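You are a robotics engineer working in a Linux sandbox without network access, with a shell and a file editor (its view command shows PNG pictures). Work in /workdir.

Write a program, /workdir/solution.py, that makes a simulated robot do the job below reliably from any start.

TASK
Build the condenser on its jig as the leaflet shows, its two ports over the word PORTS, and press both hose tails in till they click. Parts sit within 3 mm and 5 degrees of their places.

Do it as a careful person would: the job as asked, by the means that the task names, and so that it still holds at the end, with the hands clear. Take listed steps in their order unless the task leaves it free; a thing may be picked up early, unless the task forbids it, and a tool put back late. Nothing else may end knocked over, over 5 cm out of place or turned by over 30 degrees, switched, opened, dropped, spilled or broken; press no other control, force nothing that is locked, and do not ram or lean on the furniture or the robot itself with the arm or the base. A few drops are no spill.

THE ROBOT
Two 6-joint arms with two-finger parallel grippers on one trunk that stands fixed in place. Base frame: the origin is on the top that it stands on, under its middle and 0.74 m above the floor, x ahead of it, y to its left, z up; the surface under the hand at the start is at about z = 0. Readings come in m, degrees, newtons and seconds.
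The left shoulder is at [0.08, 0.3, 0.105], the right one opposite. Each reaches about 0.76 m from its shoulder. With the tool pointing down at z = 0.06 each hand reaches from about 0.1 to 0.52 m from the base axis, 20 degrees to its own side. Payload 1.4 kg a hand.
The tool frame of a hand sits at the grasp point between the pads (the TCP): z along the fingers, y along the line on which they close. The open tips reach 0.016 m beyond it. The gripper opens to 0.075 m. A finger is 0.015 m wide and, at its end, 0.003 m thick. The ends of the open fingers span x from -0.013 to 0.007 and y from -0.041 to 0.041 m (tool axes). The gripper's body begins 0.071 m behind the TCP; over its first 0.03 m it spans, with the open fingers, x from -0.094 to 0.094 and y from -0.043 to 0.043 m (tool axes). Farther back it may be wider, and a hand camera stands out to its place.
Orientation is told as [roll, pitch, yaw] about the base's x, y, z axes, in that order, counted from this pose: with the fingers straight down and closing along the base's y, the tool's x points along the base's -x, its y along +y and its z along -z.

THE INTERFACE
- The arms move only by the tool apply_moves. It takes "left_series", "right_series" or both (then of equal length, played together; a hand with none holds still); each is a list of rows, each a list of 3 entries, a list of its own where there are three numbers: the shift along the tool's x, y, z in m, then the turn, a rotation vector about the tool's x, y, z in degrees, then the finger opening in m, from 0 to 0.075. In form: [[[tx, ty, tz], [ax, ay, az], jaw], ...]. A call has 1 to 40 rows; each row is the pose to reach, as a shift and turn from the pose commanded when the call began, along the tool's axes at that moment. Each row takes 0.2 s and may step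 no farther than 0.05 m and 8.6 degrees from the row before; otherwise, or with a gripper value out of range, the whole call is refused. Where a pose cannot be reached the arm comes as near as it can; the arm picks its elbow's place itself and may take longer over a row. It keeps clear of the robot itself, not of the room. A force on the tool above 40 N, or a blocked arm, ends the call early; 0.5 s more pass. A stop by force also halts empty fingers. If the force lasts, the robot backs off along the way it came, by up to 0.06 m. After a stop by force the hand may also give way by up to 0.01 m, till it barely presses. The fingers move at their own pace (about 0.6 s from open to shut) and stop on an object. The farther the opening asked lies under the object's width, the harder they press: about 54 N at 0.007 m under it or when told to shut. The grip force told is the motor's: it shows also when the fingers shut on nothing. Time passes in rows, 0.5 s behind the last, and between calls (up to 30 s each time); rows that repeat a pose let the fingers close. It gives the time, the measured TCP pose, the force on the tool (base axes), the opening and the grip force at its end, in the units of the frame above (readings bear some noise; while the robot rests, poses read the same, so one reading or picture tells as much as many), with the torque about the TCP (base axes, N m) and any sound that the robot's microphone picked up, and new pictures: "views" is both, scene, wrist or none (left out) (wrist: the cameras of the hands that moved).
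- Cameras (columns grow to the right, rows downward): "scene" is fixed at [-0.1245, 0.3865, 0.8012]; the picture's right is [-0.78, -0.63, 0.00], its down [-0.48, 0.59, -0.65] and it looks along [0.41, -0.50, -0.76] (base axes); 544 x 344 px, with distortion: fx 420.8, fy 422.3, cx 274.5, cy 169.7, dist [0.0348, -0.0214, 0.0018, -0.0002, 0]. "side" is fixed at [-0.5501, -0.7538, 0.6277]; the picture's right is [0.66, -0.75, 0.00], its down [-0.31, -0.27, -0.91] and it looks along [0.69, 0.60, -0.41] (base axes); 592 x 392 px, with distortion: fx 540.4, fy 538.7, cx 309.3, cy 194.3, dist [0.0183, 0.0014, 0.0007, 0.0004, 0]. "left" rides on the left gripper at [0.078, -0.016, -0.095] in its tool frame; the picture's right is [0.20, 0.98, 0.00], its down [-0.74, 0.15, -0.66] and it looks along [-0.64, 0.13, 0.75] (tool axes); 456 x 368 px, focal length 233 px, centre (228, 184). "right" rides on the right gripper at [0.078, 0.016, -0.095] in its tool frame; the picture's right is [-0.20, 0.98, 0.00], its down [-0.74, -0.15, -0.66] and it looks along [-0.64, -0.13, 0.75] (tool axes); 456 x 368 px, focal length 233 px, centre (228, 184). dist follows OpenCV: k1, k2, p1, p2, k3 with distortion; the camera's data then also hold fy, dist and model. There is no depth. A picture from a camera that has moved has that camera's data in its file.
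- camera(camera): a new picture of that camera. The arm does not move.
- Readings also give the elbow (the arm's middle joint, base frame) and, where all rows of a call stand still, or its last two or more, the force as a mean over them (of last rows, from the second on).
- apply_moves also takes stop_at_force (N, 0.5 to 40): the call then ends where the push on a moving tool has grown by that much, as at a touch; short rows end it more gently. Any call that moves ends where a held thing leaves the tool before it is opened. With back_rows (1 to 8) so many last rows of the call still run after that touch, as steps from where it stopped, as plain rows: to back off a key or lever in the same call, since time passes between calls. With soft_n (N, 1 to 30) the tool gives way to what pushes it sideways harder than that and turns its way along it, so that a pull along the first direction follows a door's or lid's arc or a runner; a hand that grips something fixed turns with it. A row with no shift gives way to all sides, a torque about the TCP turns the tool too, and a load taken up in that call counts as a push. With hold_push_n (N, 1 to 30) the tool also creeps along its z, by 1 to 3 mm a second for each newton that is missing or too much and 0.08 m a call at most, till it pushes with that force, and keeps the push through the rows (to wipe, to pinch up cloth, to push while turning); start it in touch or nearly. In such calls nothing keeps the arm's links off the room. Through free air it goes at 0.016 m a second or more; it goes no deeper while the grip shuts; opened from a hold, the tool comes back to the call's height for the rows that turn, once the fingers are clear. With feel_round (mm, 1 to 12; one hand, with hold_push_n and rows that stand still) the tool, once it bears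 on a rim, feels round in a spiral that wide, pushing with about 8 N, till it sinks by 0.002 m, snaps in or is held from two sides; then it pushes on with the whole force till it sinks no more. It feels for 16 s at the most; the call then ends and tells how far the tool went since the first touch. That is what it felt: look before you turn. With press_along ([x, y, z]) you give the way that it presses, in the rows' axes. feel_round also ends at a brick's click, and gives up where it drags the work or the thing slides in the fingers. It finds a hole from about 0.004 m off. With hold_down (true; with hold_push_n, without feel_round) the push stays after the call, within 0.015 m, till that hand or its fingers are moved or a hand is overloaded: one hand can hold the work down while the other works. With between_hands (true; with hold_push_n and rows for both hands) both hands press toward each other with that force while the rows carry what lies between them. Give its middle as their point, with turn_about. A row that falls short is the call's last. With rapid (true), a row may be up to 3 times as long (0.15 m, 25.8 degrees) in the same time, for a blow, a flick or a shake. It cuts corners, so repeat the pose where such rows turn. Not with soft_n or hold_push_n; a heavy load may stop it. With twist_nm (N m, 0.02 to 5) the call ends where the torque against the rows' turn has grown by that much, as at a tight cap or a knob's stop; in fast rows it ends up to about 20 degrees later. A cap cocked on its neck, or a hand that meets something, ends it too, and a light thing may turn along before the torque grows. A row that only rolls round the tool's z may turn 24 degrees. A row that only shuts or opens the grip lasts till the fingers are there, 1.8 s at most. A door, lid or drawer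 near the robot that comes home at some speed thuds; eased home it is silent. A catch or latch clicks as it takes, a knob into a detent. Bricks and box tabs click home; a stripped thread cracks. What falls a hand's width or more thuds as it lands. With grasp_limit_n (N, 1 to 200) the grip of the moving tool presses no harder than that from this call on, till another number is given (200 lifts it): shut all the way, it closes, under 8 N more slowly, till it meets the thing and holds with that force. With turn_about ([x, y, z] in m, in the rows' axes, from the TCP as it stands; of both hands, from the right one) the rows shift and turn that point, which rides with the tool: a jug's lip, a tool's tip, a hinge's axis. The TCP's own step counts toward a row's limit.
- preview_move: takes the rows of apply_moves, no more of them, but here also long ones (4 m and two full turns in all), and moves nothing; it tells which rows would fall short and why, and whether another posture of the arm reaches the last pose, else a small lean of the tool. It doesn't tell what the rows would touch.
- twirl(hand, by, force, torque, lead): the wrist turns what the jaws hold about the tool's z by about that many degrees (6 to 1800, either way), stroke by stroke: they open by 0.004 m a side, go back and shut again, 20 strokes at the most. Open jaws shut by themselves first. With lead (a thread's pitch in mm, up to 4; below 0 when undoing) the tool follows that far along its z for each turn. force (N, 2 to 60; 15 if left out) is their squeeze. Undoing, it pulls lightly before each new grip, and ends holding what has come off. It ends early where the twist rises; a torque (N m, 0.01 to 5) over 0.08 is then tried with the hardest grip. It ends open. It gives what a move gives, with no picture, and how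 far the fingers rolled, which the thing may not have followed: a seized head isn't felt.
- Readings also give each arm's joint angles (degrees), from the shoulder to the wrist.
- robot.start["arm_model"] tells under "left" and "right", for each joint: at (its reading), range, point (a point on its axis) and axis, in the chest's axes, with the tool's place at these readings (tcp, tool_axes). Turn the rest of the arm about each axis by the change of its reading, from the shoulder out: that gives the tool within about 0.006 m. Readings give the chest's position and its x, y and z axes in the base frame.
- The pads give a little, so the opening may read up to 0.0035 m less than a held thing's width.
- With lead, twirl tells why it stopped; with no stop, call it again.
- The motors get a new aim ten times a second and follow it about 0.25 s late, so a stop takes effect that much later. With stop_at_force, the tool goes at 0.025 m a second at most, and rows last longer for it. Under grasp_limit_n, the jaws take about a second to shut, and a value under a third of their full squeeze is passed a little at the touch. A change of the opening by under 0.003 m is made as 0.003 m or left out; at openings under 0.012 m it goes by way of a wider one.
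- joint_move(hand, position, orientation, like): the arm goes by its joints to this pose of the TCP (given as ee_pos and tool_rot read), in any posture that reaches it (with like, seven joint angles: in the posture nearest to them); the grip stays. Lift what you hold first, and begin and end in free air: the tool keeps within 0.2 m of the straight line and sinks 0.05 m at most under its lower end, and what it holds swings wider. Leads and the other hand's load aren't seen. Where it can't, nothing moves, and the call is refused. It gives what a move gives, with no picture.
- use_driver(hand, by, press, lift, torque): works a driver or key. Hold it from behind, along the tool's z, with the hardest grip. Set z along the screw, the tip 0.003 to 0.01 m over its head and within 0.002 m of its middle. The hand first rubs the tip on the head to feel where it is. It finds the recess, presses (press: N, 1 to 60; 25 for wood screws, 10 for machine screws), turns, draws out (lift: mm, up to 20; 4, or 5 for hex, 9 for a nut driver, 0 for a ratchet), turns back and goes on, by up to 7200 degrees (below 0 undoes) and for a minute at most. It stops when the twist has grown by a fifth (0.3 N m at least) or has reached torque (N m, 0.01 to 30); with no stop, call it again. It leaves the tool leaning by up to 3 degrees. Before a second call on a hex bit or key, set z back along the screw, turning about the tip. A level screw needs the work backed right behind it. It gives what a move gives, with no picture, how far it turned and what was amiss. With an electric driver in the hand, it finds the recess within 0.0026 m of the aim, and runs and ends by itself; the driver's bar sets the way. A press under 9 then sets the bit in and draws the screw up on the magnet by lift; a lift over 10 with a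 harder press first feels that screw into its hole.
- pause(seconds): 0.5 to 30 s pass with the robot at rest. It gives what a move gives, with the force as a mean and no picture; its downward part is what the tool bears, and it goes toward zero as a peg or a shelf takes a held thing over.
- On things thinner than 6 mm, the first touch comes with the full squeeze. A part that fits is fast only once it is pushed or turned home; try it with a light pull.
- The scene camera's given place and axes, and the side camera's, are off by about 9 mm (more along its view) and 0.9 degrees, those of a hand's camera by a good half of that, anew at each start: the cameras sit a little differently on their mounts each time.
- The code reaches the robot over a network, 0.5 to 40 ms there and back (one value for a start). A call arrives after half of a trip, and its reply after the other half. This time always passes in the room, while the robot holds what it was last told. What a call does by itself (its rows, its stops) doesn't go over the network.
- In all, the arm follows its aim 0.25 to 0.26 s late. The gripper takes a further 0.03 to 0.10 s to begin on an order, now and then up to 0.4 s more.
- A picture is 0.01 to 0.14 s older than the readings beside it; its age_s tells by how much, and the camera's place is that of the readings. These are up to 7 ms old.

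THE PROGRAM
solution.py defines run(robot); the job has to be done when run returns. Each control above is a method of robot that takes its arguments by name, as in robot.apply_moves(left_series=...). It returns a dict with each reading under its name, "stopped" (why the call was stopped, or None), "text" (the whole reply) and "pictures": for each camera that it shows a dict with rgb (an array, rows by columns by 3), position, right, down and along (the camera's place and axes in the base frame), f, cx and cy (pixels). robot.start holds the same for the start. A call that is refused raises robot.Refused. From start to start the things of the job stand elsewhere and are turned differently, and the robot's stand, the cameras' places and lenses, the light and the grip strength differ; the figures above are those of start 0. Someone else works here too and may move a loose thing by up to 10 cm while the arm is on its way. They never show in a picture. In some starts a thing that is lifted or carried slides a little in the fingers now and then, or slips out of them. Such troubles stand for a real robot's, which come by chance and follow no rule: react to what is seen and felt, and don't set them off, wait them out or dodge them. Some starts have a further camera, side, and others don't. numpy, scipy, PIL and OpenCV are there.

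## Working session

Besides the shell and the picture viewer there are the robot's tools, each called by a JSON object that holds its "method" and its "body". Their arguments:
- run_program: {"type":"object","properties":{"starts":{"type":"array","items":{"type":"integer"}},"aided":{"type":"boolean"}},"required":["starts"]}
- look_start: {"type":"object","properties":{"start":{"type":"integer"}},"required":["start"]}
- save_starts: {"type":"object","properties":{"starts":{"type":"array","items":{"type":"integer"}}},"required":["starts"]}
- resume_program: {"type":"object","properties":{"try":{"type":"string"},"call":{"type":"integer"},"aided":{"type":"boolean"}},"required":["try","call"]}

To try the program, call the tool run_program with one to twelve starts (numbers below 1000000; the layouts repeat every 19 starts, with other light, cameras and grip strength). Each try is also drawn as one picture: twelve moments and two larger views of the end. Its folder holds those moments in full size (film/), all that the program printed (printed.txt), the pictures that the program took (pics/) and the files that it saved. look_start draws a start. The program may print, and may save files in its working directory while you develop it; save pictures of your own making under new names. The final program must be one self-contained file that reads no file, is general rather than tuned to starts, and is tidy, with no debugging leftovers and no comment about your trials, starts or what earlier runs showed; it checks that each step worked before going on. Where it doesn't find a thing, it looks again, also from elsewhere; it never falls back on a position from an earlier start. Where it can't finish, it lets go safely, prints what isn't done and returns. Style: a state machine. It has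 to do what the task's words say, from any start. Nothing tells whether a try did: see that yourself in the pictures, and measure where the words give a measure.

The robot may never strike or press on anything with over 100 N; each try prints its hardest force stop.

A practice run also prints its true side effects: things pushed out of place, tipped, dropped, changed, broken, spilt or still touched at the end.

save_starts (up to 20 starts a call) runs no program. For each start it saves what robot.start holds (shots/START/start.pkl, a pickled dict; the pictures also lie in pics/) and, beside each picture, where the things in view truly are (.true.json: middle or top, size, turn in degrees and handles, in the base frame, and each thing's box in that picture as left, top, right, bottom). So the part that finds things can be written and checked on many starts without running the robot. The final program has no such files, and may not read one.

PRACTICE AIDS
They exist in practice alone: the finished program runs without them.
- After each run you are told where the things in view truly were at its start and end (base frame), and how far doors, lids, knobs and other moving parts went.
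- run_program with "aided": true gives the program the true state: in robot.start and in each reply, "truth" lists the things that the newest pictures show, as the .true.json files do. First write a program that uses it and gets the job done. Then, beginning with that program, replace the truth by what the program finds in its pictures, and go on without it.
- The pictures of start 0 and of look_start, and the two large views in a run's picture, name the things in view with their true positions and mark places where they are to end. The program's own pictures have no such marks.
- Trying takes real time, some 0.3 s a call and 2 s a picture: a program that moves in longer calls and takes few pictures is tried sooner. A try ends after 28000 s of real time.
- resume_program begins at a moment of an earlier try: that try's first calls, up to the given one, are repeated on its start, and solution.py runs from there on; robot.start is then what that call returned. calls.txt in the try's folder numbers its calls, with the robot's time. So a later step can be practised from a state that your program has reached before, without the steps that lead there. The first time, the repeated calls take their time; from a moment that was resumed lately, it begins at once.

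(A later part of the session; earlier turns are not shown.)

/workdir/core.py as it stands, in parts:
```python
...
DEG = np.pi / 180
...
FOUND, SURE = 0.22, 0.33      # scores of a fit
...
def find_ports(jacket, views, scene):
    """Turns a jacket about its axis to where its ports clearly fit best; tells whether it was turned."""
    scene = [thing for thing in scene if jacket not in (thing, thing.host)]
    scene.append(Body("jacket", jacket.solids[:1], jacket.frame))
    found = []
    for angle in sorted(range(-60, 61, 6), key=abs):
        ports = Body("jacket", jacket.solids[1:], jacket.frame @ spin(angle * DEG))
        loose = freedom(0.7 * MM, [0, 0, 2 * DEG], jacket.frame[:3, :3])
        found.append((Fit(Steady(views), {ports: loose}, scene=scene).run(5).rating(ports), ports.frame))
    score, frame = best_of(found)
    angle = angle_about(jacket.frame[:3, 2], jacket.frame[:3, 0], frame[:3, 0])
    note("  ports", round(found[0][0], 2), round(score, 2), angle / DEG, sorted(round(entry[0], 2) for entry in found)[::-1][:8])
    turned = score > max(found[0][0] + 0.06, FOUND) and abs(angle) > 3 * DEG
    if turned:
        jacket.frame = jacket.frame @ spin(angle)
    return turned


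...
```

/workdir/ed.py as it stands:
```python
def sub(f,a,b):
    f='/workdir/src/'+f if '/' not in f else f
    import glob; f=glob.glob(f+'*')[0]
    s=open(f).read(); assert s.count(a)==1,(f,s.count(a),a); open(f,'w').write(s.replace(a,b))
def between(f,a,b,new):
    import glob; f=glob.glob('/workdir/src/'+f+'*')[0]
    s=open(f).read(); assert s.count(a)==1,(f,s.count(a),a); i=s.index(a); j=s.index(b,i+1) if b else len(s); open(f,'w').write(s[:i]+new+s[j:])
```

```bash
cd /workdir && cat src/p9_job.py | sed -n 1,300p
```

```text
# ----------------------------------------------------------------- the job

# Postures in which a hand stays over all that may stand on the table, and sees it from all sides.
SURVEY = np.array([
    [46, 28, 47, 73, 76, -57], [23, 14, 88, 82, 134, -103], [39, -3, 112, 14, 84, -97],
    [-7, -50, 128, 60, 67, -95], [-30, -30, 115, 81, 84, -104], [-40, -13, 102, 83, 71, -85],
    [-33, -14, 110, 82, 114, -85], [-18, 17, 63, 81, 78, -73], [49, -47, 116, 75, 79, 3],
    [30, -15, 127, 10, 136, 102], [97, -47, 118, 80, 108, 105], [29, 31, 44, 82, 45, 111]]) * DEG
# Where the leaflet may stand, till it is found.
FAR_SIDE = Body("far side", [Block([(x, y, z) for x, z in ((0.42, 0), (0.5, 0.28), (0.8, 0.28), (0.8, 0))
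                                    for y in (-0.5, 0.3)])])
JITTER = np.array([3, 1, 1, 1, 3, 4]) * DEG
CIRCLES = mm(1, 2.5, 2.5, 3.5, 4.5)      # in which a part seeks its way in, try by try
PAST = 3.5 * MM    # a part that gets so far below a rim is past it
GUIDED = 20 * MM   # one that sticks so far below a rim, or so near its seat, cannot fall off
PATIENCE = 10      # troubles or picks for one part
DETOUR = 8         # what it costs to put a part down and take it anew


class Job:
    """The state machine.  Each state is a method that returns the next one."""

    def __init__(self, robot):
        self.arms = [Arm(robot, side) for side in ("right", "left")]
        self.arms[0].other, self.arms[1].other = self.arms[1], self.arms[0]
        self.room = Room(self.arms)
        self.room.things = [FAR_SIDE]
        self.jig, self.seats, self.way, self.views, self.surveys = None, [], None, None, 0
        self.inspections, self.straight, self.trouble = 0, False, None
        self.setbacks = Counter()      # since the last part went in

    def step(self, state):
        try:
            return state()
        except (Trouble, ValueError, LookupError) as trouble:      # the others: a measurement without data
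            note("** trouble:", trouble, *([] if isinstance(trouble, Trouble) else [__import__("traceback").format_exc()[-900:]]))
            self.trouble = trouble
            self.setbacks["troubles"] += 1
            return self.recover if self.setbacks["troubles"] <= PATIENCE + 3 else None

    # What is known.

    @property
    def seated(self):
        """The parts that are built in, but for one that a hand has taken again and what is fast to it."""
        return [seat.body for seat in self.seats if seat.body and (seat.body.host or seat.body) in self.room.things]

    @property
    def next_seat(self):
        return next((seat for seat in self.seats if not seat.done), None)

    def loose(self, kind):
        return [thing for thing in self.room.things if thing.kind == kind and thing not in self.seated]

    def held(self):
        return self.way.correction @ self.way.arm.tool @ self.way.arm.load.frame

    def height(self):
        return self.way.seat.height(self.held())

    def tool_for(self, frames):
        """The tool's poses that bring the held part to these frames."""
        return inverse(self.way.correction) @ frames @ inverse(self.way.arm.load.frame)

    # Finding things.

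    def park(self, arm):
        try:
            self.room.go(arm, PARK)
        except NoWay:
            self.room.go(arm.other, PARK)
            self.room.go(arm, PARK)

    def wake(self):
        for arm in self.arms:
            arm.sweep(arm.q - 12 * DEG * np.eye(6)[1])
            arm.jaw = 0.0
            arm.sweep(PARK)
        return self.survey

    def survey(self):
        """Takes pictures of the table from all round; when it is done again, from other places."""
        room, self.views, self.way = self.room, [], None
        room.cruise = HIGH_CRUISE
        for arm in self.arms:
            arm.jaw = 0.0
            self.park(arm)
        for arm in self.arms:
            for posture in SURVEY + room.chance.normal(size=SURVEY.shape) * JITTER * min(self.surveys, 2):
                q = posture - np.outer(np.arange(0, 0.7, 0.1), posture * np.eye(6)[0])
                found = room.clearances(arm, q, 0.0, mate=arm.other.q)
                q = q[(arm.chain.slack(q) > 2 * DEG) & (found.min(1) > 14 * MM) & (found[:, 0] > 0.14)]
                if len(q):
                    with contextlib.suppress(NoWay):
                        room.go(arm, q[0])
                        self.views.append(arm.look())
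            self.park(arm)
        self.surveys += 1
        return self.study

    def review(self, views):
        """Sees whether the parts that are built in have been lifted or turned since."""
        for seat in self.seats:
            if seat.body not in self.seated or seat.host and not seat.host.body:
                seat.body = None
            elif seat.kind not in ("tube", "tail"):
                others = [self.jig] + [body for body in self.seated if seat.body not in (body, body.host)]
                score, seen = find_in_seat(seat, seat.body.frame, min(seat.entry, GUIDED), views, others)
                if score > FOUND and seat.holds(seen.frame):
                    seat.receive(seat.body, seen.frame)
                elif score > FOUND:
                    seat.body.frame = seat.like(seen.frame, seat.height(seen.frame))
                elif not seat.done:
                    seat.body = None

    def study(self):
        """Finds what is not yet built in; the first time, it also calibrates the arms."""
        room, views = self.room, self.views
        if self.seats:
            rig = Strays(views, 0.5)
            adjust(rig)
            self.review(views)
            known = [self.jig] + self.seated
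        else:
            rig, known = Calibration(self.arms, views), []
        stock = Inventory(views, known, room.pole + room.feet, self.next_seat)
        for kind in ("jig", "leaflet"):
            if stock.lacks(kind):
                raise Trouble(f"the {kind} is not found")
        loose = {thing: freedom([2 * MM, 2 * MM, 0], [0, 0, 2 * DEG])
                 for thing in stock.found if thing.kind not in ("leaflet", "peg")}
        for reach in (8, 4):
            fit = Fit(rig, loose, known, stock.things)
            fit.sight(reach)
            fit.refine([4, 3, 2, 2, 1.5, 1, 1, 1, 0.7, 0.7, 0.5, 0.5][-reach - 4:])
        note("found", [(thing.kind, round(fit.support(thing)[0], 2)) for thing in loose])
        room.things, room.cruise, self.views = stock.things, CRUISE, None
        pinpoint(self.loose("leaflet")[0], views, room.things)
        self.jig = self.loose("jig")[0]
        self.seats = self.seats or seats_on(self.jig)
        return self.choose

    # Taking a part.

    def choose(self):
        """Picks the part, the arm and the grasp for the leaflet's next step."""
        seat = self.next_seat
        if seat is None:
            return self.inspect
        bodies = [seat.body] if seat.body else self.loose(seat.kind)
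        bodies = [body for body in bodies if seat.engages(body.frame)] or bodies
        if not bodies:
            raise Trouble(f"{seat.name} is not found")
        if seat.holds(bodies[0].frame):
            seat.body = bodies[0]
            seat.receive(seat.body, seat.body.frame)
            self.setbacks.clear()
            return self.choose
        self.setbacks["picks"] += 1
        if self.setbacks["picks"] > PATIENCE:
            self.trouble = f"{seat.name} was taken again and again in vain"
            return self.finish

        def effort(way):
            return way.cost + self.setbacks[way.arm] + self.setbacks[way.arm, way.grasp] + DETOUR * (not way.direct)

        found = ways(self.room, bodies, seat)
        if min(map(effort, found), default=np.inf) > DETOUR + 2:
            found += ways(self.room, bodies, seat, direct=False)
        if not found:
            raise Trouble(f"there is no way to take {seat.name}")
        way = self.way = min(found, key=effort)
        way.body.frame = way.body.frame @ way.flip
        note(seat.name, way.arm.side, GRASP_NAME(way), round(way.cost, 1), way.direct)
        return self.reach

    def spot(self, shift, reach):
        """Measures the part that is to be taken anew; returns where the tool has to be."""
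        way, found = self.way, []
        view, body = way.arm.look(), way.body
        scene = [thing for thing in self.room.things if thing is not body]
        loose = freedom([shift, shift, 2 * MM], [0.3 * DEG, 0.3 * DEG, shift / 0.06])
        for angle in SPINS.get(body.kind, [0]):
            seen = body.at(body.frame @ spin(angle * DEG))
            fit = Fit(Steady([view]), {seen: loose}, scene=scene).run(reach)
            found.append((fit.score(seen) - 0.04 * bool(angle), fit.support(seen), seen, angle))
        _, (share, count), seen, angle = best_of(found)
        note("  seen", np.round([share, count], 2), offset(seen.frame, body.frame) / np.repeat([MM, DEG], 3))
        if share < FOUND and count > 20:
            raise Trouble(f"the {body.kind} is not where it was")
        body.frame, way.tool = seen.frame, spin(-angle * DEG) @ way.tool
        if way.seat.keyed:
            find_ports(body, [view], scene)
        return body.frame @ way.tool

    def reach(self):
        way, room = self.way, self.room
        arm, opening = way.arm, way.grasp.opening
        self.park(arm.other)
        if room.clearances(arm, arm.q[None], opening).min() < MARGIN:
            self.park(arm)
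        arm.jaw = opening
        before = backed(way.body.frame @ way.tool)[-1]
        above = shifted(before, 45 * MM * EZ)
        if np.isfinite(strain(room, arm, above[None, None], opening)[0]):
            room.go(arm, arm.solve(above))
            before = backed(self.spot(4 * MM, 12))[-1]
        room.go(arm, arm.solve(before))
        tool = self.spot(3 * MM, 14)
        arm.settle(backed(tool, mm(40))[0], 2 * MM)
        arm.settle(tool, 1.5 * MM)
        tool = self.spot(1.5 * MM, 8)
        if np.linalg.norm(offset(tool, arm.tool)[:3]) > 1.5 * MM:
            arm.settle(tool, 1.5 * MM)
        return self.take

    def take(self):
        way = self.way
        arm, body = way.arm, way.body
        arm.grip(0)
        note("  width", arm.width / MM)
        if abs(arm.width - way.grasp.width + 1.5 * MM) > 4 * MM:
            arm.grip(way.grasp.opening)
            raise Trouble(f"the {body.kind} is not in the fingers")
        arm.load = body.at(inverse(arm.tool) @ body.frame)
        arm.load.frame[1, 3] -= (inverse(arm.tool) @ body.frame @ way.tool)[1, 3]
        self.room.things.remove(body)
        if way.seat.engages(body.frame):
            return self.straighten if way.seat.clicked else self.insert
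        arm.glide(shifted(arm.tool, LIFT[-1] * EZ), 0.008)
        return self.bring if way.direct else self.put_down

    def check_grip(self, *views, afresh=False):
        """Sees how the part sits in the fingers; tells whether it has moved there."""
        arm = self.way.arm
        score, load = find_in_fingers(views, arm.load, self.room.things)
        change = offset(load.frame, arm.load.frame)
        at_pads = about(change[:, None], -arm.load.frame[:3, 3])[:3]
        moved = np.linalg.norm(at_pads) > 4 * MM or np.linalg.norm(change[3:]) > 6 * DEG
        note("  grip", score, change / np.repeat([MM, DEG], 3), "MOVED" * bool(moved))
        if score < 0.15:
            raise Trouble(f"the {load.kind} is not seen in the fingers")
        if moved or afresh:
            arm.load = load
        return moved

    # Putting it aside.

    def put_down(self):
        """Sets the held part on the table, where it can be taken in a better way."""
        way, room = self.way, self.room
        arm, way.direct = way.arm, False
        self.check_grip(arm.look(), afresh=True)
        options = []
        for slope, fall in itertools.product(SLOPES[way.body.kind], mm(0, 8)):
            places = resting_places(room, arm, slope, fall)
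            options += [(np.inf, body, fall) for body in places[:1]]
            options += [(onward.cost, onward.body, fall) for onward in ways(room, places, way.seat)[:1]]
            if any(cost < DETOUR for cost, _, _ in options):
                break
        if not options:
            raise Trouble(f"there is no room to put the {way.body.kind} down")
        cost, body, fall = min(options, key=lambda option: option[0])
        note("  put down", body.place, body.frame[:3, 2], cost, fall)
        room.go(arm, arm.solve(shifted(body.frame @ inverse(arm.load.frame), (LIFT[-1] + fall) * EZ)))
        self.check_grip(arm.look())
        tool = shifted(body.frame @ inverse(arm.load.frame), fall * EZ)
        arm.settle(shifted(tool, 8 * MM * EZ), 2 * MM)
        arm.glide(tool, 2 * MM)
        body.frame = shifted(arm.tool @ arm.load.frame, -fall * EZ)
        rest_on_table(body)
        self.let_go(body)
        return self.choose if way.tries < 2 else self.survey

    def let_go(self, body):
        arm = self.way.arm
        arm.load = None
        arm.grip(arm.width + RELEASE)
        self.room.things.append(body)
        self.room.withdraw(arm)

    # Building it in.

    def bring(self):
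        """Carries the held part over its seat, and stops short to see that it is still held as before."""
        way, room = self.way, self.room
        arm, seat, way.correction = way.arm, way.seat, np.eye(4)
        self.check_grip(arm.look(), afresh=True)
        for _ in range(4):
            tools = spin(AZIMUTHS[::PERIODS[seat.kind]]) @ inverse(arm.load.frame)
            costs = placing(room, arm, seat, tools, arm.width, [])[0]
            if costs.min() == np.inf:
                return self.put_down
            note("  place", round(costs.min(), 1))
            hover = seat.above(seat.entry + HOVER) @ tools[costs.argmin()]
            stops = shifted(hover, np.outer(mm(30, 15, 0), EZ))
            room.go(arm, arm.solve(stops[np.isfinite(strain(room, arm, stops[:, None], arm.width)).argmax()]))
            if not self.check_grip(arm.look()):
```

```bash
cd /workdir && cat src/p9_job.py | sed -n 300,600p
```

```text
            if not self.check_grip(arm.look()):
                arm.glide(hover)
                return self.insert
        raise Trouble(f"{seat.name} keeps sliding in the fingers")

    def peer(self, arm, points, mate, blockers, liking):
        """Brings an empty hand's camera to the best lookout that it can reach."""
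        arm.jaw = 0.0
        for q in itertools.islice(lookouts(self.room, arm, points, mate, blockers, liking), 0, 18, 3):
            with contextlib.suppress(NoWay):
                return self.room.go(arm, q)
        raise NoWay("the work cannot be watched")

    def watch(self, high, low, elsewhere=False):
        """Brings the free hand's camera to where it sees the part's leading end between two
        heights over its seat, from the side and across the working camera's line of sight,
        or else across its own."""
        arm, seat = self.way.arm, self.way.seat
        axis, skin = seat.frame[:3, 2], part(seat.kind).skin()
        points = carry(seat.above(np.array([high, low])), skin[skin[:, 2] < skin[:, 2].min() + 25 * MM][::5])
        points = np.concatenate(points)
        tools = arm.tool[None]
        if arm.load:
            tools = self.tool_for(seat.nearest(self.held(), np.array([low, high, self.way.fall, seat.entry + HOVER])))
        eye = carry(arm.other.tool, arm.other.mount[:3, 3]) if elsewhere else carry(tools[0], arm.mount[:3, 3])
        across = unit(np.cross(points.mean(0) - eye, axis))
        unlike = [self.jig, self.way.body] + [body for body in self.seated if body.kind != seat.kind]
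        blockers = [arm.hand().at(tools[0])] + [thing for thing in self.room.things if thing not in unlike]
        mate = np.r_[arm.solve(tools), [arm.q]]
        self.peer(arm.other, points, mate[np.isfinite(mate).all(1)], blockers,
                  lambda sight: (1.5 + elsewhere) * np.abs(sight @ across) - 1.5 * np.abs(sight @ axis))

    def sight(self, thorough=False, all_round=False):
        """Measures the held part against its seat with both cameras; all round, the free one looks from two sides."""
        way, scene, marks = self.way, self.room.things, [self.jig] + self.seated
        arm, host = way.arm, way.seat.host
        views = [arm.look(), arm.other.look()]
        if all_round:
            self.watch(self.height(), self.height() - 14 * MM, elsewhere=True)
            views.append(arm.other.look())
        in_sight = scene + [arm.load.at(views[0].tool @ arm.load.frame)]
        steady(views, marks, in_sight)
        if host and (thorough or all_round):
            find_ports(host.body, views, in_sight)
        shift, tilt = np.array([1 * MM, 1.5 * DEG]) * (1 + (self.check_grip(*views) or thorough or all_round))
        held = arm.load.at(views[0].tool @ arm.load.frame)
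        loose = {held: in_fingers(views[0].tool, held, shift, tilt)}
        if host:
            loose[host.body] = freedom(0.3 * MM, [0.3 * DEG, 0.3 * DEG, 2 * DEG])
        Fit(Strays(views), loose, [body for body in marks if body not in loose], scene, {held: views[0]}).run(14)
        note("  held", [np.round(LAST[0].support(held, view), 2) for view in views],
             [np.round(LAST[0].support(body)[0], 2) for body in marks],
             offset(inverse(views[0].tool) @ held.frame, arm.load.frame) / np.repeat([MM, DEG], 3),
             offset(host.body.frame, host.plan) / np.repeat([MM, DEG], 3) if host else "")
        arm.load = held.at(inverse(views[0].tool) @ held.frame)
        if np.linalg.norm(offset(held.frame, arm.tool @ arm.load.frame)[:3]) > 20 * MM:
            raise Trouble(f"{way.seat.name} is not seen well against its seat")
        way.correction = held.frame @ inverse(arm.tool @ arm.load.frame)
        note("  miss", self.miss() / np.repeat([MM, DEG], 3))

    def line_up(self, height, all_round=False):
        """Brings the held part to a height over its seat, till both cameras see it there."""
        way = self.way
        for _ in range(4):
            way.arm.settle(self.tool_for(way.seat.nearest(self.held(), height)))
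            before = self.held()
            self.sight(all_round=all_round)
            change = offset(self.held(), before)
            if np.linalg.norm(change[:3]) < 1 * MM and np.linalg.norm(change[3:]) < 1 * DEG:
                break

    def stir(self, heights, radii, twist=0.0):
        """Lowers the held part through some heights while it circles, so that it finds its way in."""
        way = self.way
        phase = np.arange(len(heights)) * 2 * np.pi / 7.3 + self.room.chance.uniform(0, 2 * np.pi)
        circles = pose(np.c_[radii * np.cos(phase), radii * np.sin(phase), heights])
        frames = way.seat.nearest(self.held(), 0.0) @ circles @ spin(twist * radii / radii.max() * np.sin(0.62 * phase))
        way.arm.follow(self.tool_for(frames))
        note("  stir", heights[-1] / MM, radii.max() / MM, "->", self.miss() / np.repeat([MM, DEG], 3), way.arm.force)

    def thread(self, gate, attempt):
        """Tries to get the held part past a rim."""
        self.line_up(gate + 4 * MM, all_round=attempt > 1)
        radius, share = CIRCLES[attempt], np.linspace(0, 1, 40 if attempt else 20)
        twist = (1 < PERIODS[self.way.seat.kind] < 36) * radius * DEG / MM
        self.stir(gate + np.interp(share, [0, 0.15, 0.7, 1], mm(3, -1, -4, -7)),
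                  np.interp(share, [0, 0.15, 0.7, 1], [0, 0.2 * radius, radius, 0]), twist)

    def lower(self, height):
        """Lowers the held part along what guides it, a little at a time."""
        for _ in range(20):
            before = self.height()
            if before < height + 1.5 * MM:
                return True
            heights = np.linspace(before, max(before - 12 * MM, height - 1 * MM), 9)[1:]
            self.stir(heights, mm(0.6, 1, 1, 1, 1, 1, 0.6, 0))
            if self.height() > before - 1 * MM:
                return False

    def insert(self):
        way = self.way
        arm, seat = way.arm, way.seat
        grip = inverse(seat.frame) @ seat.nearest(self.held(), 0.0) @ inverse(arm.load.frame)
        way.fall = placing(self.room, arm, seat, grip[None], arm.width, [])[1][0]
        note("  fall", way.fall / MM)
        self.watch(self.height(), max(min(self.height(), seat.gates[0]) - 10 * MM, 0))
        self.sight(thorough=True)
        if self.height() > seat.entry or seat.keyed:
            self.line_up(min(self.height() + 2 * MM, seat.entry + 8 * MM))
        tries = Counter()
        while self.height() > seat.gates[-1] - PAST:
            gate = seat.gates[np.argmax(self.height() > seat.gates - PAST)]
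            if tries[gate] == len(CIRCLES):
                raise Trouble(f"{seat.name} does not go in")
            if self.height() > gate + 12 * MM:
                self.lower(gate + 6 * MM)
                self.watch(gate + 6 * MM, gate - 10 * MM)
            self.thread(gate, tries[gate])
            tries[gate] += 1
        if seat.host:
            return self.press
        if not self.lower(way.fall):
            self.sight()
            if not self.lower(way.fall) and self.height() > max(seat.gates[-1] - GUIDED, GUIDED):
                raise Trouble(f"{seat.name} does not go down")
        return self.release

    def planned(self):
        """The held part's pose in its seat, with the seat where it ought to be."""
        seat = self.way.seat
        return seat.plan @ inverse(seat.frame) @ seat.nearest(self.held(), 0.0)

    def press(self):
        """Presses a hose tail straight in, harder and harder, till it clicks."""
        arm, seat = self.way.arm, self.way.seat
        arm.clicked = False
        if not self.lower(1 * MM) and self.height() > HOME:
            raise Trouble(f"{seat.name} does not slide in")
        tool = self.tool_for(self.planned())
        for force in np.arange(6, 34, 3):
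            arm.push(tool, -force * seat.plan[:3, 2], seat.plan[:3, 3])
            note("  push", force, arm.force, self.miss() / np.repeat([MM, DEG], 3), arm.clicked)
            seat.clicked = arm.clicked
            if seat.clicked or "force" in (arm.reply["stopped"] or ""):
                break
        arm.push(tool, np.zeros(3), seat.plan[:3, 3])
        if not seat.clicked:
            raise Trouble(f"{seat.name} does not click")
        return self.straighten

    def ports_aside(self, views, *tails):
        """Measures the jacket, with the hose tails that are fast in it, against the jig.

        Returns how far the tails stand aside, and the turn that sets them right."""
        seat = next(seat.host for seat in self.seats if seat.host)
        jacket, marks = seat.body, [self.jig, *tails] + [body for body in self.seated if body is not seat.body]
        seat.receive(jacket, jacket.frame)
        steady(views, [body for body in marks if not body.host], self.room.things + list(tails))
        for _ in range(2):
            loose = {jacket: freedom(0.4 * MM, [1.2 * DEG, 1.2 * DEG, 3 * DEG])}
            Fit(Strays(views), loose, marks, self.room.things).run(14)
        twist = seat.twist(jacket.frame)
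        note("  aside", twist * TAILS_OUT / MM, offset(jacket.frame, seat.plan) / np.repeat([MM, DEG], 3),
             [np.round(LAST[0].support(body), 2) for body in LAST[0].bodies if body.host or body is jacket])
        seat.receive(jacket, jacket.frame)
        return abs(twist) * TAILS_OUT, seat.plan @ spin(-twist) @ inverse(seat.plan)

    def straighten(self):
        """Turns the jacket by the hose tail in the fingers till the ports are right over their word."""
        way, arm = self.way, self.way.arm
        way.seat.receive(way.body, self.held())
        for _ in range(5):
            aside, remedy = self.ports_aside([arm.look(), arm.other.look()], way.body)
            if aside < 0.8 * MM:
                break
            arm.glide(remedy @ arm.tool, 1 * MM)
        return self.release

    def release(self):
        way = self.way
        way.fall = 0.0 if way.seat.clicked else max(self.height(), 0)
        way.seat.receive(way.body, self.held())
        self.let_go(way.body)
        return self.verify

    def verify(self):
        """Looks whether the part that was let go has gone home."""
        way, scene = self.way, self.room.things
        arm, seat, body = way.arm, way.seat, way.body
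        self.watch(way.fall, 0.0)
        views = [arm.look(), arm.other.look()]
        steady(views, [self.jig] + self.seated, scene)
        others = [thing for thing in scene if body not in (thing, thing.host)]
        score, seen = find_in_seat(seat, body.frame, way.fall, views, others)
        note("  seated", score, offset(seen.frame, body.frame) / np.repeat([MM, DEG], 3))
        if score < FOUND:
            raise Trouble(f"{seat.name} is not seen in its seat")
        body.frame = seat.like(seen.frame, seat.height(seen.frame))
        return self.choose

    def inspect(self):
        """Looks at the finished work with the hands clear; ports that have turned are set right."""
        tails, views, self.way = [seat for seat in self.seats if seat.host], [], None
        points = np.concatenate([carry(self.jig.frame, LABEL.corners)] + [seat.body.skin()[::9] for seat in tails])
        for arm in self.arms:
            self.park(arm.other)
            with contextlib.suppress(NoWay):
                self.peer(arm, points, arm.other.q, [thing for thing in self.room.things if not thing.host],
                          lambda sight: -2 * np.abs(sight @ self.jig.frame[:3, 1]))
                views.append(arm.look())
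        self.inspections += 1
        self.straight = self.ports_aside(views)[0] < 1.8 * MM
        found = [way for seat in tails for way in ways(self.room, [seat.body], seat, direct=False)
                 ] if not self.straight and self.inspections < 4 else []
        if not found:
            return self.finish
        self.way = min(found, key=lambda way: way.cost)
        self.way.seat.body = None
        return self.reach

    # When something has gone wrong, and at the end.

    def recover(self):
        """A part that is still held is tried once more, and else set down.  Empty hands look anew."""
        way = self.way
        if way:
            self.setbacks.update([way.arm] + [(way.arm, way.grasp)] * 2)
        if way is None or way.arm.load is None:
            for arm in self.arms:
                self.room.withdraw(arm, rise=0.3)
            return self.survey if self.setbacks["troubles"] <= PATIENCE else self.finish
        way.tries += 1
        if way.seat.clicked or any(thing.host is way.body for thing in self.room.things):
            return self.release
        if way.tries > 4 or self.setbacks["troubles"] > PATIENCE:
            return self.shed
        if way.seat.engages(self.held()):
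            heights = np.linspace(self.height(), way.seat.entry + HOVER, 30)[1:]
            way.arm.follow(self.tool_for(way.seat.nearest(self.held(), heights)))
        with contextlib.suppress(NoWay):
            self.room.go(way.arm.other, PARK)
        return self.bring if way.direct and way.tries == 1 else self.put_down

    def shed(self):
        """Lowers the held part straight down as far as there is room, and lets it go."""
        arm = self.way.arm
        tools = shifted(arm.tool, np.outer(np.arange(0, -0.3, -3 * MM), EZ))
        q = arm.solve(tools)
        q = q[np.logical_and.accumulate(arm.chain.slack(q) > 1 * DEG)]
        if len(q):
            found = self.room.clearances(arm, q, arm.width, arm.load)
            free = np.logical_and.accumulate(np.all(found > np.minimum(found[0], 1 * MM) - 1 * MM, axis=1))
            with contextlib.suppress(Trouble):
                arm.glide(tools[free.sum() - 1], 3 * MM)
        if arm.load:
            self.let_go(arm.load.at(arm.tool @ arm.load.frame))
        return self.recover

    def finish(self):
        for arm in self.arms:
            self.park(arm)

    def report(self):
        undone = [seat.name for seat in self.seats if not seat.done]
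        if not self.seats:
            print(f"Not done, since {self.trouble}. Nothing is built.")
        elif undone:
            print(f"Not done, since {self.trouble}. Still to be built in:", ", ".join(undone))
        elif not self.straight:
            print("Not done: all parts are in, but the ports are not seen right over their word.")
        else:
            print("The condenser is built.")


def run(robot):
    job = Job(robot)
    state = job.wake
    while state:
        state = job.step(state)
    job.report()
```

```bash
cd /workdir && cat src/p7_find.py; cat t68.py
```

```text
# ---------------------------------------------------------- finding things

CELL = 4 * MM
LEVELS = mm(9, 24, 44, 60, 90, 120)
ALL_LEVELS = np.arange(CELL / 2, 0.2, CELL)
KIT = {"leaflet": 1, "board": 1, "jacket": 1, "cone": 1, "collar": 2, "tail": 2, "jig": 1, "tube": 4}
RESTS = {"tail": LYING}
TURNS = {"collar": [0, 30, 60], "tail": [0, 180]}      # that the colour alone cannot tell apart


class Map:
    """How well the views agree that the room over the table has a tint, and how bright the table is.

    What the known bodies cover in a view does not count."""

    def __init__(self, views, tint=warmth, levels=LEVELS, known=()):
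        self.xs, self.ys = np.arange(-0.04, 0.72, CELL), np.arange(-0.64, 0.56, CELL)
        self.levels, self.tinted = levels, []
        masks = [view.covered(known) for view in views]
        for level in levels:
            points = np.dstack(np.meshgrid(self.xs, self.ys, level, indexing="ij"))
            colours, shown = [], []
            for view, mask in zip(views, masks):
                pixels, depth = view.project(points)
                colours.append(sampled(view.colours, pixels))
                shown.append(view.within(pixels, depth) & (sampled(mask, pixels) == 0))
            colours, shown = np.array(colours), np.array(shown)
            self.tinted.append(((tint(colours) * shown).sum(0) / (shown.sum(0) + 0.3)) ** 2)
            if level == levels[0]:
                self.light = [(np.clip(colours[..., 0], -0.4, 0.6) * shown).sum(0) / (shown.sum(0) + 0.3)]

    def peaks(self, layers, stencil, size, yaws):
        """Frames where a stencil (+1, 0 or -1 for points in its frame) matches, best first."""
        span = np.arange(-round(size / CELL), round(size / CELL) + 1) * CELL
        points = np.stack(np.meshgrid(span, span, self.levels[:len(layers)], indexing="ij"), -1)
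        scores = []
        for yaw in yaws:
            signs = stencil(carry(spin(-yaw), points))
            weights = (signs > 0) / np.sum(signs > 0) - (signs < 0) / np.sum(signs < 0)
            scores.append(sum(cv2.filter2D(layer, -1, weights[..., k]) for k, layer in enumerate(layers)))
        best, yaw = np.max(scores, axis=0), np.argmax(scores, axis=0)
        cells = np.argwhere((best == ndimage.maximum_filter(best, 7)) & (best > 0.15))
        return [(best[i, j], pose((self.xs[i], self.ys[j], 0)) @ spin(yaws[yaw[i, j]]))
                for i, j in sorted(cells, key=lambda cell: -best[tuple(cell)])]

    def guesses(self, kind, rest=np.eye(4)):
        """Likely places of a kind of thing that rests in a certain way."""
        body = part(kind, rest)
        size = np.linalg.norm(body.skin()[:, :2], axis=1).max() + 20 * MM

        def solid(points):
            gap = body.gap(points)
            return (gap < -1 * MM) * 1.0 - ((gap > 6 * MM) & (gap < 20 * MM))

        def label(points):
            gap = Body("label", [LABEL]).gap(points * (1, 1, 0) + LABEL.ball[0][2] * EZ)
            return (gap < 0) * 1.0 - ((gap > 3 * MM) & (np.abs(points[..., :2]).max(-1) < 0.06))

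        def foot(points):
            gap = body.gap(points)
            return ((gap < -2 * MM) * 1.0 - ((gap > 4 * MM) & (gap < 20 * MM))) * (points[..., 0] < -0.07)

        if kind == "jig":
            return self.peaks(self.light, label, size, np.arange(0, 360, 10) * DEG)
        if kind == "leaflet":
            return self.peaks(self.light, foot, size, np.arange(-30, 31, 3) * DEG)
        round_ = kind in ("tube", "collar", "cone") and abs(rest[2, 2]) > 0.9
        return self.peaks(self.tinted, solid, size, np.arange(0, 1 if round_ else 360, 10) * DEG)

    def fillings(self, kind):
        """Poses, turned any way, in which a part best fills the largest tinted heaps."""
        body, tinted, chance = part(kind), np.dstack(self.tinted), np.random.default_rng(0)
        corner = np.array([self.xs[0], self.ys[0], self.levels[0]])
        centre, radius = ball_round(body.skin())
        points = chance.uniform(-1, 1, (30000, 3)) * (radius + 10 * MM)
        gap = body.gap(centre + points)
        inside, around = points[np.abs(gap + 3 * MM) < 2 * MM][:150], points[np.abs(gap - 7 * MM) < 3 * MM][:150]

        def filled(frames, points):
            cells = (carry(frames, points) - corner) / CELL
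            return ndimage.map_coordinates(tinted, np.moveaxis(cells, -1, 0), order=0).mean(-1)

        heaps = ndimage.gaussian_filter(tinted, 2) - ndimage.gaussian_filter(tinted, 8)
        cells = np.argwhere((heaps == ndimage.maximum_filter(heaps, 13)) & (heaps > 0.1))
        found = []
        for cell in sorted(cells, key=lambda cell: -heaps[tuple(cell)])[:12]:
            best = pose(corner + CELL * cell)[None]
            for spread in (1, 0.4, 0.25, 0.15, 0.1, 0.06, 0.04, 0.02):
                steps = spread * chance.normal(size=(1500, 6)) * np.repeat([radius / 2, 2], 3)
                tries = np.r_[best, nudged(best[chance.integers(len(best), size=len(steps))], steps)]
                scores = filled(tries, inside) - filled(tries, around)
                best = tries[np.argsort(-scores)[:30]]
            found.append((scores.max(), best[0] @ pose(-centre)))
        return [frame for score, frame in sorted(found, key=lambda entry: -entry[0])[:3] if score > 0.15]


def overlap(a, b):
    def within(body, other):
        centres = carry(body.frame, np.array([solid.ball[0] for solid in body.solids]))
        return other.gap(np.r_[body.skin(), centres]).min() < -4 * MM
    return within(a, b) or within(b, a)


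def pinpoint(body, views, scene):
    """Slides a body about till it fits the views; tells how well it does."""
    size = ball_round(body.skin())[1]
    shift = max(6 * MM, size / 20)
    for _ in range(1 + (size > 0.2) * 2):
        fit = Fit(Steady(views), {body: freedom([shift, shift, 2 * MM], [0, 0, min(8 * DEG, 0.01 / size)])},
                  scene=scene).run(12)
    return fit.rating(body)


def find_standing(kind, count, chart, views, scene):
    """Where things of a kind may stand in the usual way: each place with how well it fits."""
    found, rest = [], RESTS.get(kind, np.eye(4))
    guesses = [(score, frame) for score, frame in chart.guesses(kind, rest)
               if not any(overlap(part(kind, frame @ rest), other) for other in scene)]
    for score, frame in guesses[:count + 2]:
        if score > 0.5 * guesses[min(count, len(guesses)) - 1][0]:
            for angle in TURNS.get(kind, [0]):
                body = part(kind, frame @ spin(angle * DEG) @ rest)
                score = pinpoint(body, views, scene)
                if kind == "jacket" and score > FOUND and find_ports(body, views, scene):
                    score = pinpoint(body, views, scene)
                found.append((score, body))
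                body.frame[2, 3] = rest[2, 3]
    note("standing", kind, sorted([round(score, 2) for score, _ in found])[::-1])
    return found


def find_fallen(kind, views, scene):
    """Where a part may lie or lean in any way: each place with how well it fits."""
    middle, metal = pose(MODELS[kind][0].ball[0] * EZ), metal_of(kind)
    turns = {"collar": spin(np.array(SPINS["collar"]) * DEG), "jacket": spin(np.arange(0, 360, 15) * DEG),
             "tail": [end @ spin(roll * DEG) for end in (np.eye(4), pose(mm(0, 0, 10)) @ spin(np.pi, EX))
                      for roll in (0, 30)]}
    alike = [thing for thing in scene if thing.kind in COLOURED and metal_of(thing.kind) is metal]

    def fitted(frame, shift, tilt, reach):
        body = part(kind, frame)
        loose = about(freedom(shift, tilt), body.place - (frame @ middle)[:3, 3])
        fit = Fit(Steady(views), {body: loose}, scene=scene).run(reach)
        share, count = fit.support(body)
        return (share - FOUND) * count, fit, body

    found = []
    for frame in Map(views, metal, ALL_LEVELS, alike).fillings(kind):
        frame = fitted(frame, 3 * MM, 5 * DEG, 12)[2].frame
        frame = best_of(fitted(frame @ middle @ turned @ inverse(middle), 2 * MM, 4 * DEG, 8)
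                        for turned in turns.get(kind, [np.eye(4)]))[2].frame
        _, fit, body = fitted(frame, 2 * MM, 3 * DEG, 6)
        found.append((fit.rating(body), body))
        rest_on_table(body)
    note("fallen", kind, [(round(score, 2), body.place / MM, body.frame[:3, 2], body.frame[2, 0]) for score, body in found])
    return found


def find_in_seat(seat, like, highest, views, scene):
    """A seat's part, turned about like a frame, at the height at which it fits best; and how well it does."""
    def tried(frame, doubt=0.0):
        body = part(seat.kind, frame)
        fit = Fit(Steady(views), {body: freedom(2 * MM, 1 * DEG)}, scene=scene).run(10)
        in_line = np.hypot(*(inverse(seat.frame) @ body.frame)[:2, 3]) < 4 * MM
        return fit.rating(body) * in_line - doubt, body

    found = [tried(seat.like(like, height), 0.04 * (height > 0)) for height in np.arange(0, highest + 6 * MM, 6 * MM)]
    note("  in seat", [(round(score, 2), round(seat.height(body.frame) / MM)) for score, body in found[:8]])
    score, body = best_of(found)
    return tried(body.frame) if seat.keyed and find_ports(body, views, scene) else (score, body)


class Inventory:
    """The things of the kit that some views show, beside those that are known.

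    What does not stand in the usual way is looked for in any pose, and in the seat that is next."""

    def __init__(self, views, known, fixtures, seat):
        self.known, self.found = known, []
        chart, doubtful = Map(views), []
        for kind in KIT:
            if self.lacks(kind):
                places = find_standing(kind, self.lacks(kind), chart, views, fixtures + self.things)
                self.accept(places, SURE if kind in SLOPES else FOUND)
                doubtful += places
            if kind == "board" and not self.lacks(kind):
                self.add_pegs(self.found[-1], views)
        if seat and self.lacks(seat.kind):
            score, body = find_in_seat(seat, seat.frame, seat.entry, views, self.things)
            doubtful.append((score + 0.03, body))
        while True:
            places = [place for kind in SLOPES if self.lacks(kind)
                      for place in find_fallen(kind, views, fixtures + self.things)]
            if not self.accept(doubtful + places, FOUND, most=1):
                break

    @property
    def things(self):
        return self.known + self.found

    def lacks(self, kind):
        return KIT[kind] - sum(thing.kind == kind for thing in self.things)

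    def accept(self, places, least, most=4):
        """Takes the best places that score enough and leave room for each other; tells whether there was one."""
        before = len(self.found)
        for score, body in sorted(places, key=lambda entry: -entry[0]):
            if score > least and self.lacks(body.kind) and len(self.found) < before + most:
                if not any(overlap(body, other) for other in self.found):
                    self.found.append(body)
        return len(self.found) > before

    def add_pegs(self, board, views):
        """Adds a board's pegs, and the tubes that stand on them."""
        frames = [board.frame @ pose((x, 0, 16 * MM)) for x in PEGS]
        tubes = [part("tube", frame) for frame in frames]
        places = [(pinpoint(tube.at(tube.frame), views, self.things + tubes[:k] + tubes[k + 1:]), tube)
                  for k, tube in enumerate(tubes)]
        note("pegs", [round(score, 2) for score, _ in places])
        self.accept(places, FOUND + 0.05)
        self.found += [part("peg", frame) for frame in frames]
from devkit import *
# find_ports on saved 2-view fits that have a jacket
G={}
for f in sorted(sum([glob.glob(f'runs/{r}/fit/*.pkl') for r in sys.argv[1:]],[])): G[f[:-8]]=f
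for k,f in G.items():
    d=os.path.dirname(f)[:-4]; n=int(os.path.basename(f)[:4])
    st=[s for s in sorted(glob.glob(d+'/st/*.pkl')) if int(os.path.basename(s)[:4])<n][-1]
    fit,a=load(f); b=fit.bodies[0]
    if not(b.kind=='jacket' and not st.endswith(('straighten.pkl','inspect.pkl')) or b.kind=='tail' and len(fit.loose)==2): continue
    if G.get('seen')==st: continue
    jac=[x for x in fit.bodies if x.kind=='jacket'][0]
    key=(st,)
    if key==globals().get('last'): continue
    last=key
    fit.run(*a)
    for vs in ([fit.views]+([fit.views[:1]] if b.kind=='jacket' and st.endswith('insert.pkl') else [])):
        core.note=lambda *w: print(f[5:16],n,b.kind,st.split('_')[-1][:-4],len(vs),*[fmt(x) for x in w[1:]],end=' ')
        t=time.time(); r=find_ports(jac.at(jac.frame),vs,[x for x in fit.scene if jac not in (x,x.host)]); print('TURNED'*int(r),'%.1fs'%(time.time()-t),flush=True)
```

```bash
cd /workdir && python3 - <<'E'
from ed import *
sub('p6','turned = score > max(found[0][0] + 0.06, FOUND) and abs(angle) > 3 * DEG','turned = score > max(2 * found[0][0], FOUND) and abs(angle) > 3 * DEG')
E
python3 build.py; cat t60.py; cat t44.py; (time python3 t60.py runs/034_start43/st/0853_study.pkl) 2>&1 | tail -30
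```

```text
unused in move {'step'}
# offline re-study of stored study states
from devkit import *
import glob,os
def adjusted(f):
    c='/tmp/adj_'+f.replace('/','_')
    if not os.path.exists(c):
        job,name,n=load('runs/'+f); adjust(Strays(job.views,0.5)); save((job,name,n),c)
    return load(c)[0]
core.adjust=lambda rig:None
for f in sys.argv[1:]:
    f=f.replace('runs/','')
    core.note=lambda *w:None
    core.adjust=adjust
    job=adjusted(f); core.adjust=lambda rig:None
    core.note=lambda *w: w[0] in('fallen','found','  in seat') and print('  ',*[fmt(x) for x in w][:6])
    print(f,'seated',len(job.seated),flush=True); t=time.time()
    try: job.study()
    except Trouble as e: print('  TROUBLE',e)
    print('   %.0fs'%(time.time()-t),flush=True)
    print('   ',[(s.kind,s.done,round(s.height(s.body.frame)/MM,1),round(s.twist(s.body.frame)/DEG,1)) for s in job.seats if s.body])
    try:
        core.note=lambda *w: print('  ',*[fmt(x) for x in w]); job.choose()
    except Trouble as e: print('  TROUBLE',e)
# all 19 layouts: ways for each seat in order, offline
import os; os.environ['OMP_NUM_THREADS']=os.environ['OPENBLAS_NUM_THREADS']='1'
from devkit import *
def layout(s):
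    job=load(f'lays/{s}.pkl'); job.setbacks=Counter(); job.way=None
    for a in job.arms: a.q=PARK.copy(); a.command=PARK.copy(); a.width=0; a.load=None; a.shapes={}; a.jaw=0.0
    return job
def seat_it(job,seat,body):
    body.frame=seat.frame.copy(); seat.body=body
if __name__=='__main__':
  for s in map(int,sys.argv[1:]):
    job=layout(s); out=[]; t=time.time()
    for seat in job.seats:
        try: job.choose()
        except Trouble as e: out.append(f'[{e}]'); 
        else:
            w=job.way; out.append(f"{seat.kind[:2]}:{w.arm.side[0]}{w.grasp.name}{w.cost:.1f}{'' if w.direct else '*'}".replace(' ',''))
        L=job.loose(seat.kind)
        if L: seat_it(job,seat,job.way.body if job.way.body in L else L[0])
        else: seat.body=part(seat.kind,seat.frame); job.room.things.append(seat.body)
        job.setbacks.clear()
    print(s,' '.join(out),int(time.time()-t),flush=True)
034_start43/st/0853_study.pkl seated 8
     in seat ((0.48 1) (0.44 1) (0.44 1) (0.15 12) (0.16 33))
     in seat ((0.24 3) (0.33 13) (0.33 14) (0.33 14) (0.32 14))
   found ((board 0.65) (cone 0.58) (collar 0.42))
   21s
    [('tube', np.True_, np.float64(0.0), np.float64(-0.0)), ('tube', np.True_, np.float64(0.0), np.float64(0.0)), ('tube', np.True_, np.float64(0.0), np.float64(-0.0)), ('tube', np.True_, np.float64(0.0), np.float64(-0.0)), ('collar', np.True_, np.float64(0.0), np.float64(0.0)), ('jacket', np.False_, np.float64(13.3), np.float64(-2.5)), ('tail', True, np.float64(0.0), np.float64(0.0)), ('tail', True, np.float64(0.0), np.float64(0.0))]
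   the jacket left (80 50) 1.8 True

real	0m23.871s
user	0m30.565s
sys	0m0.505s
```

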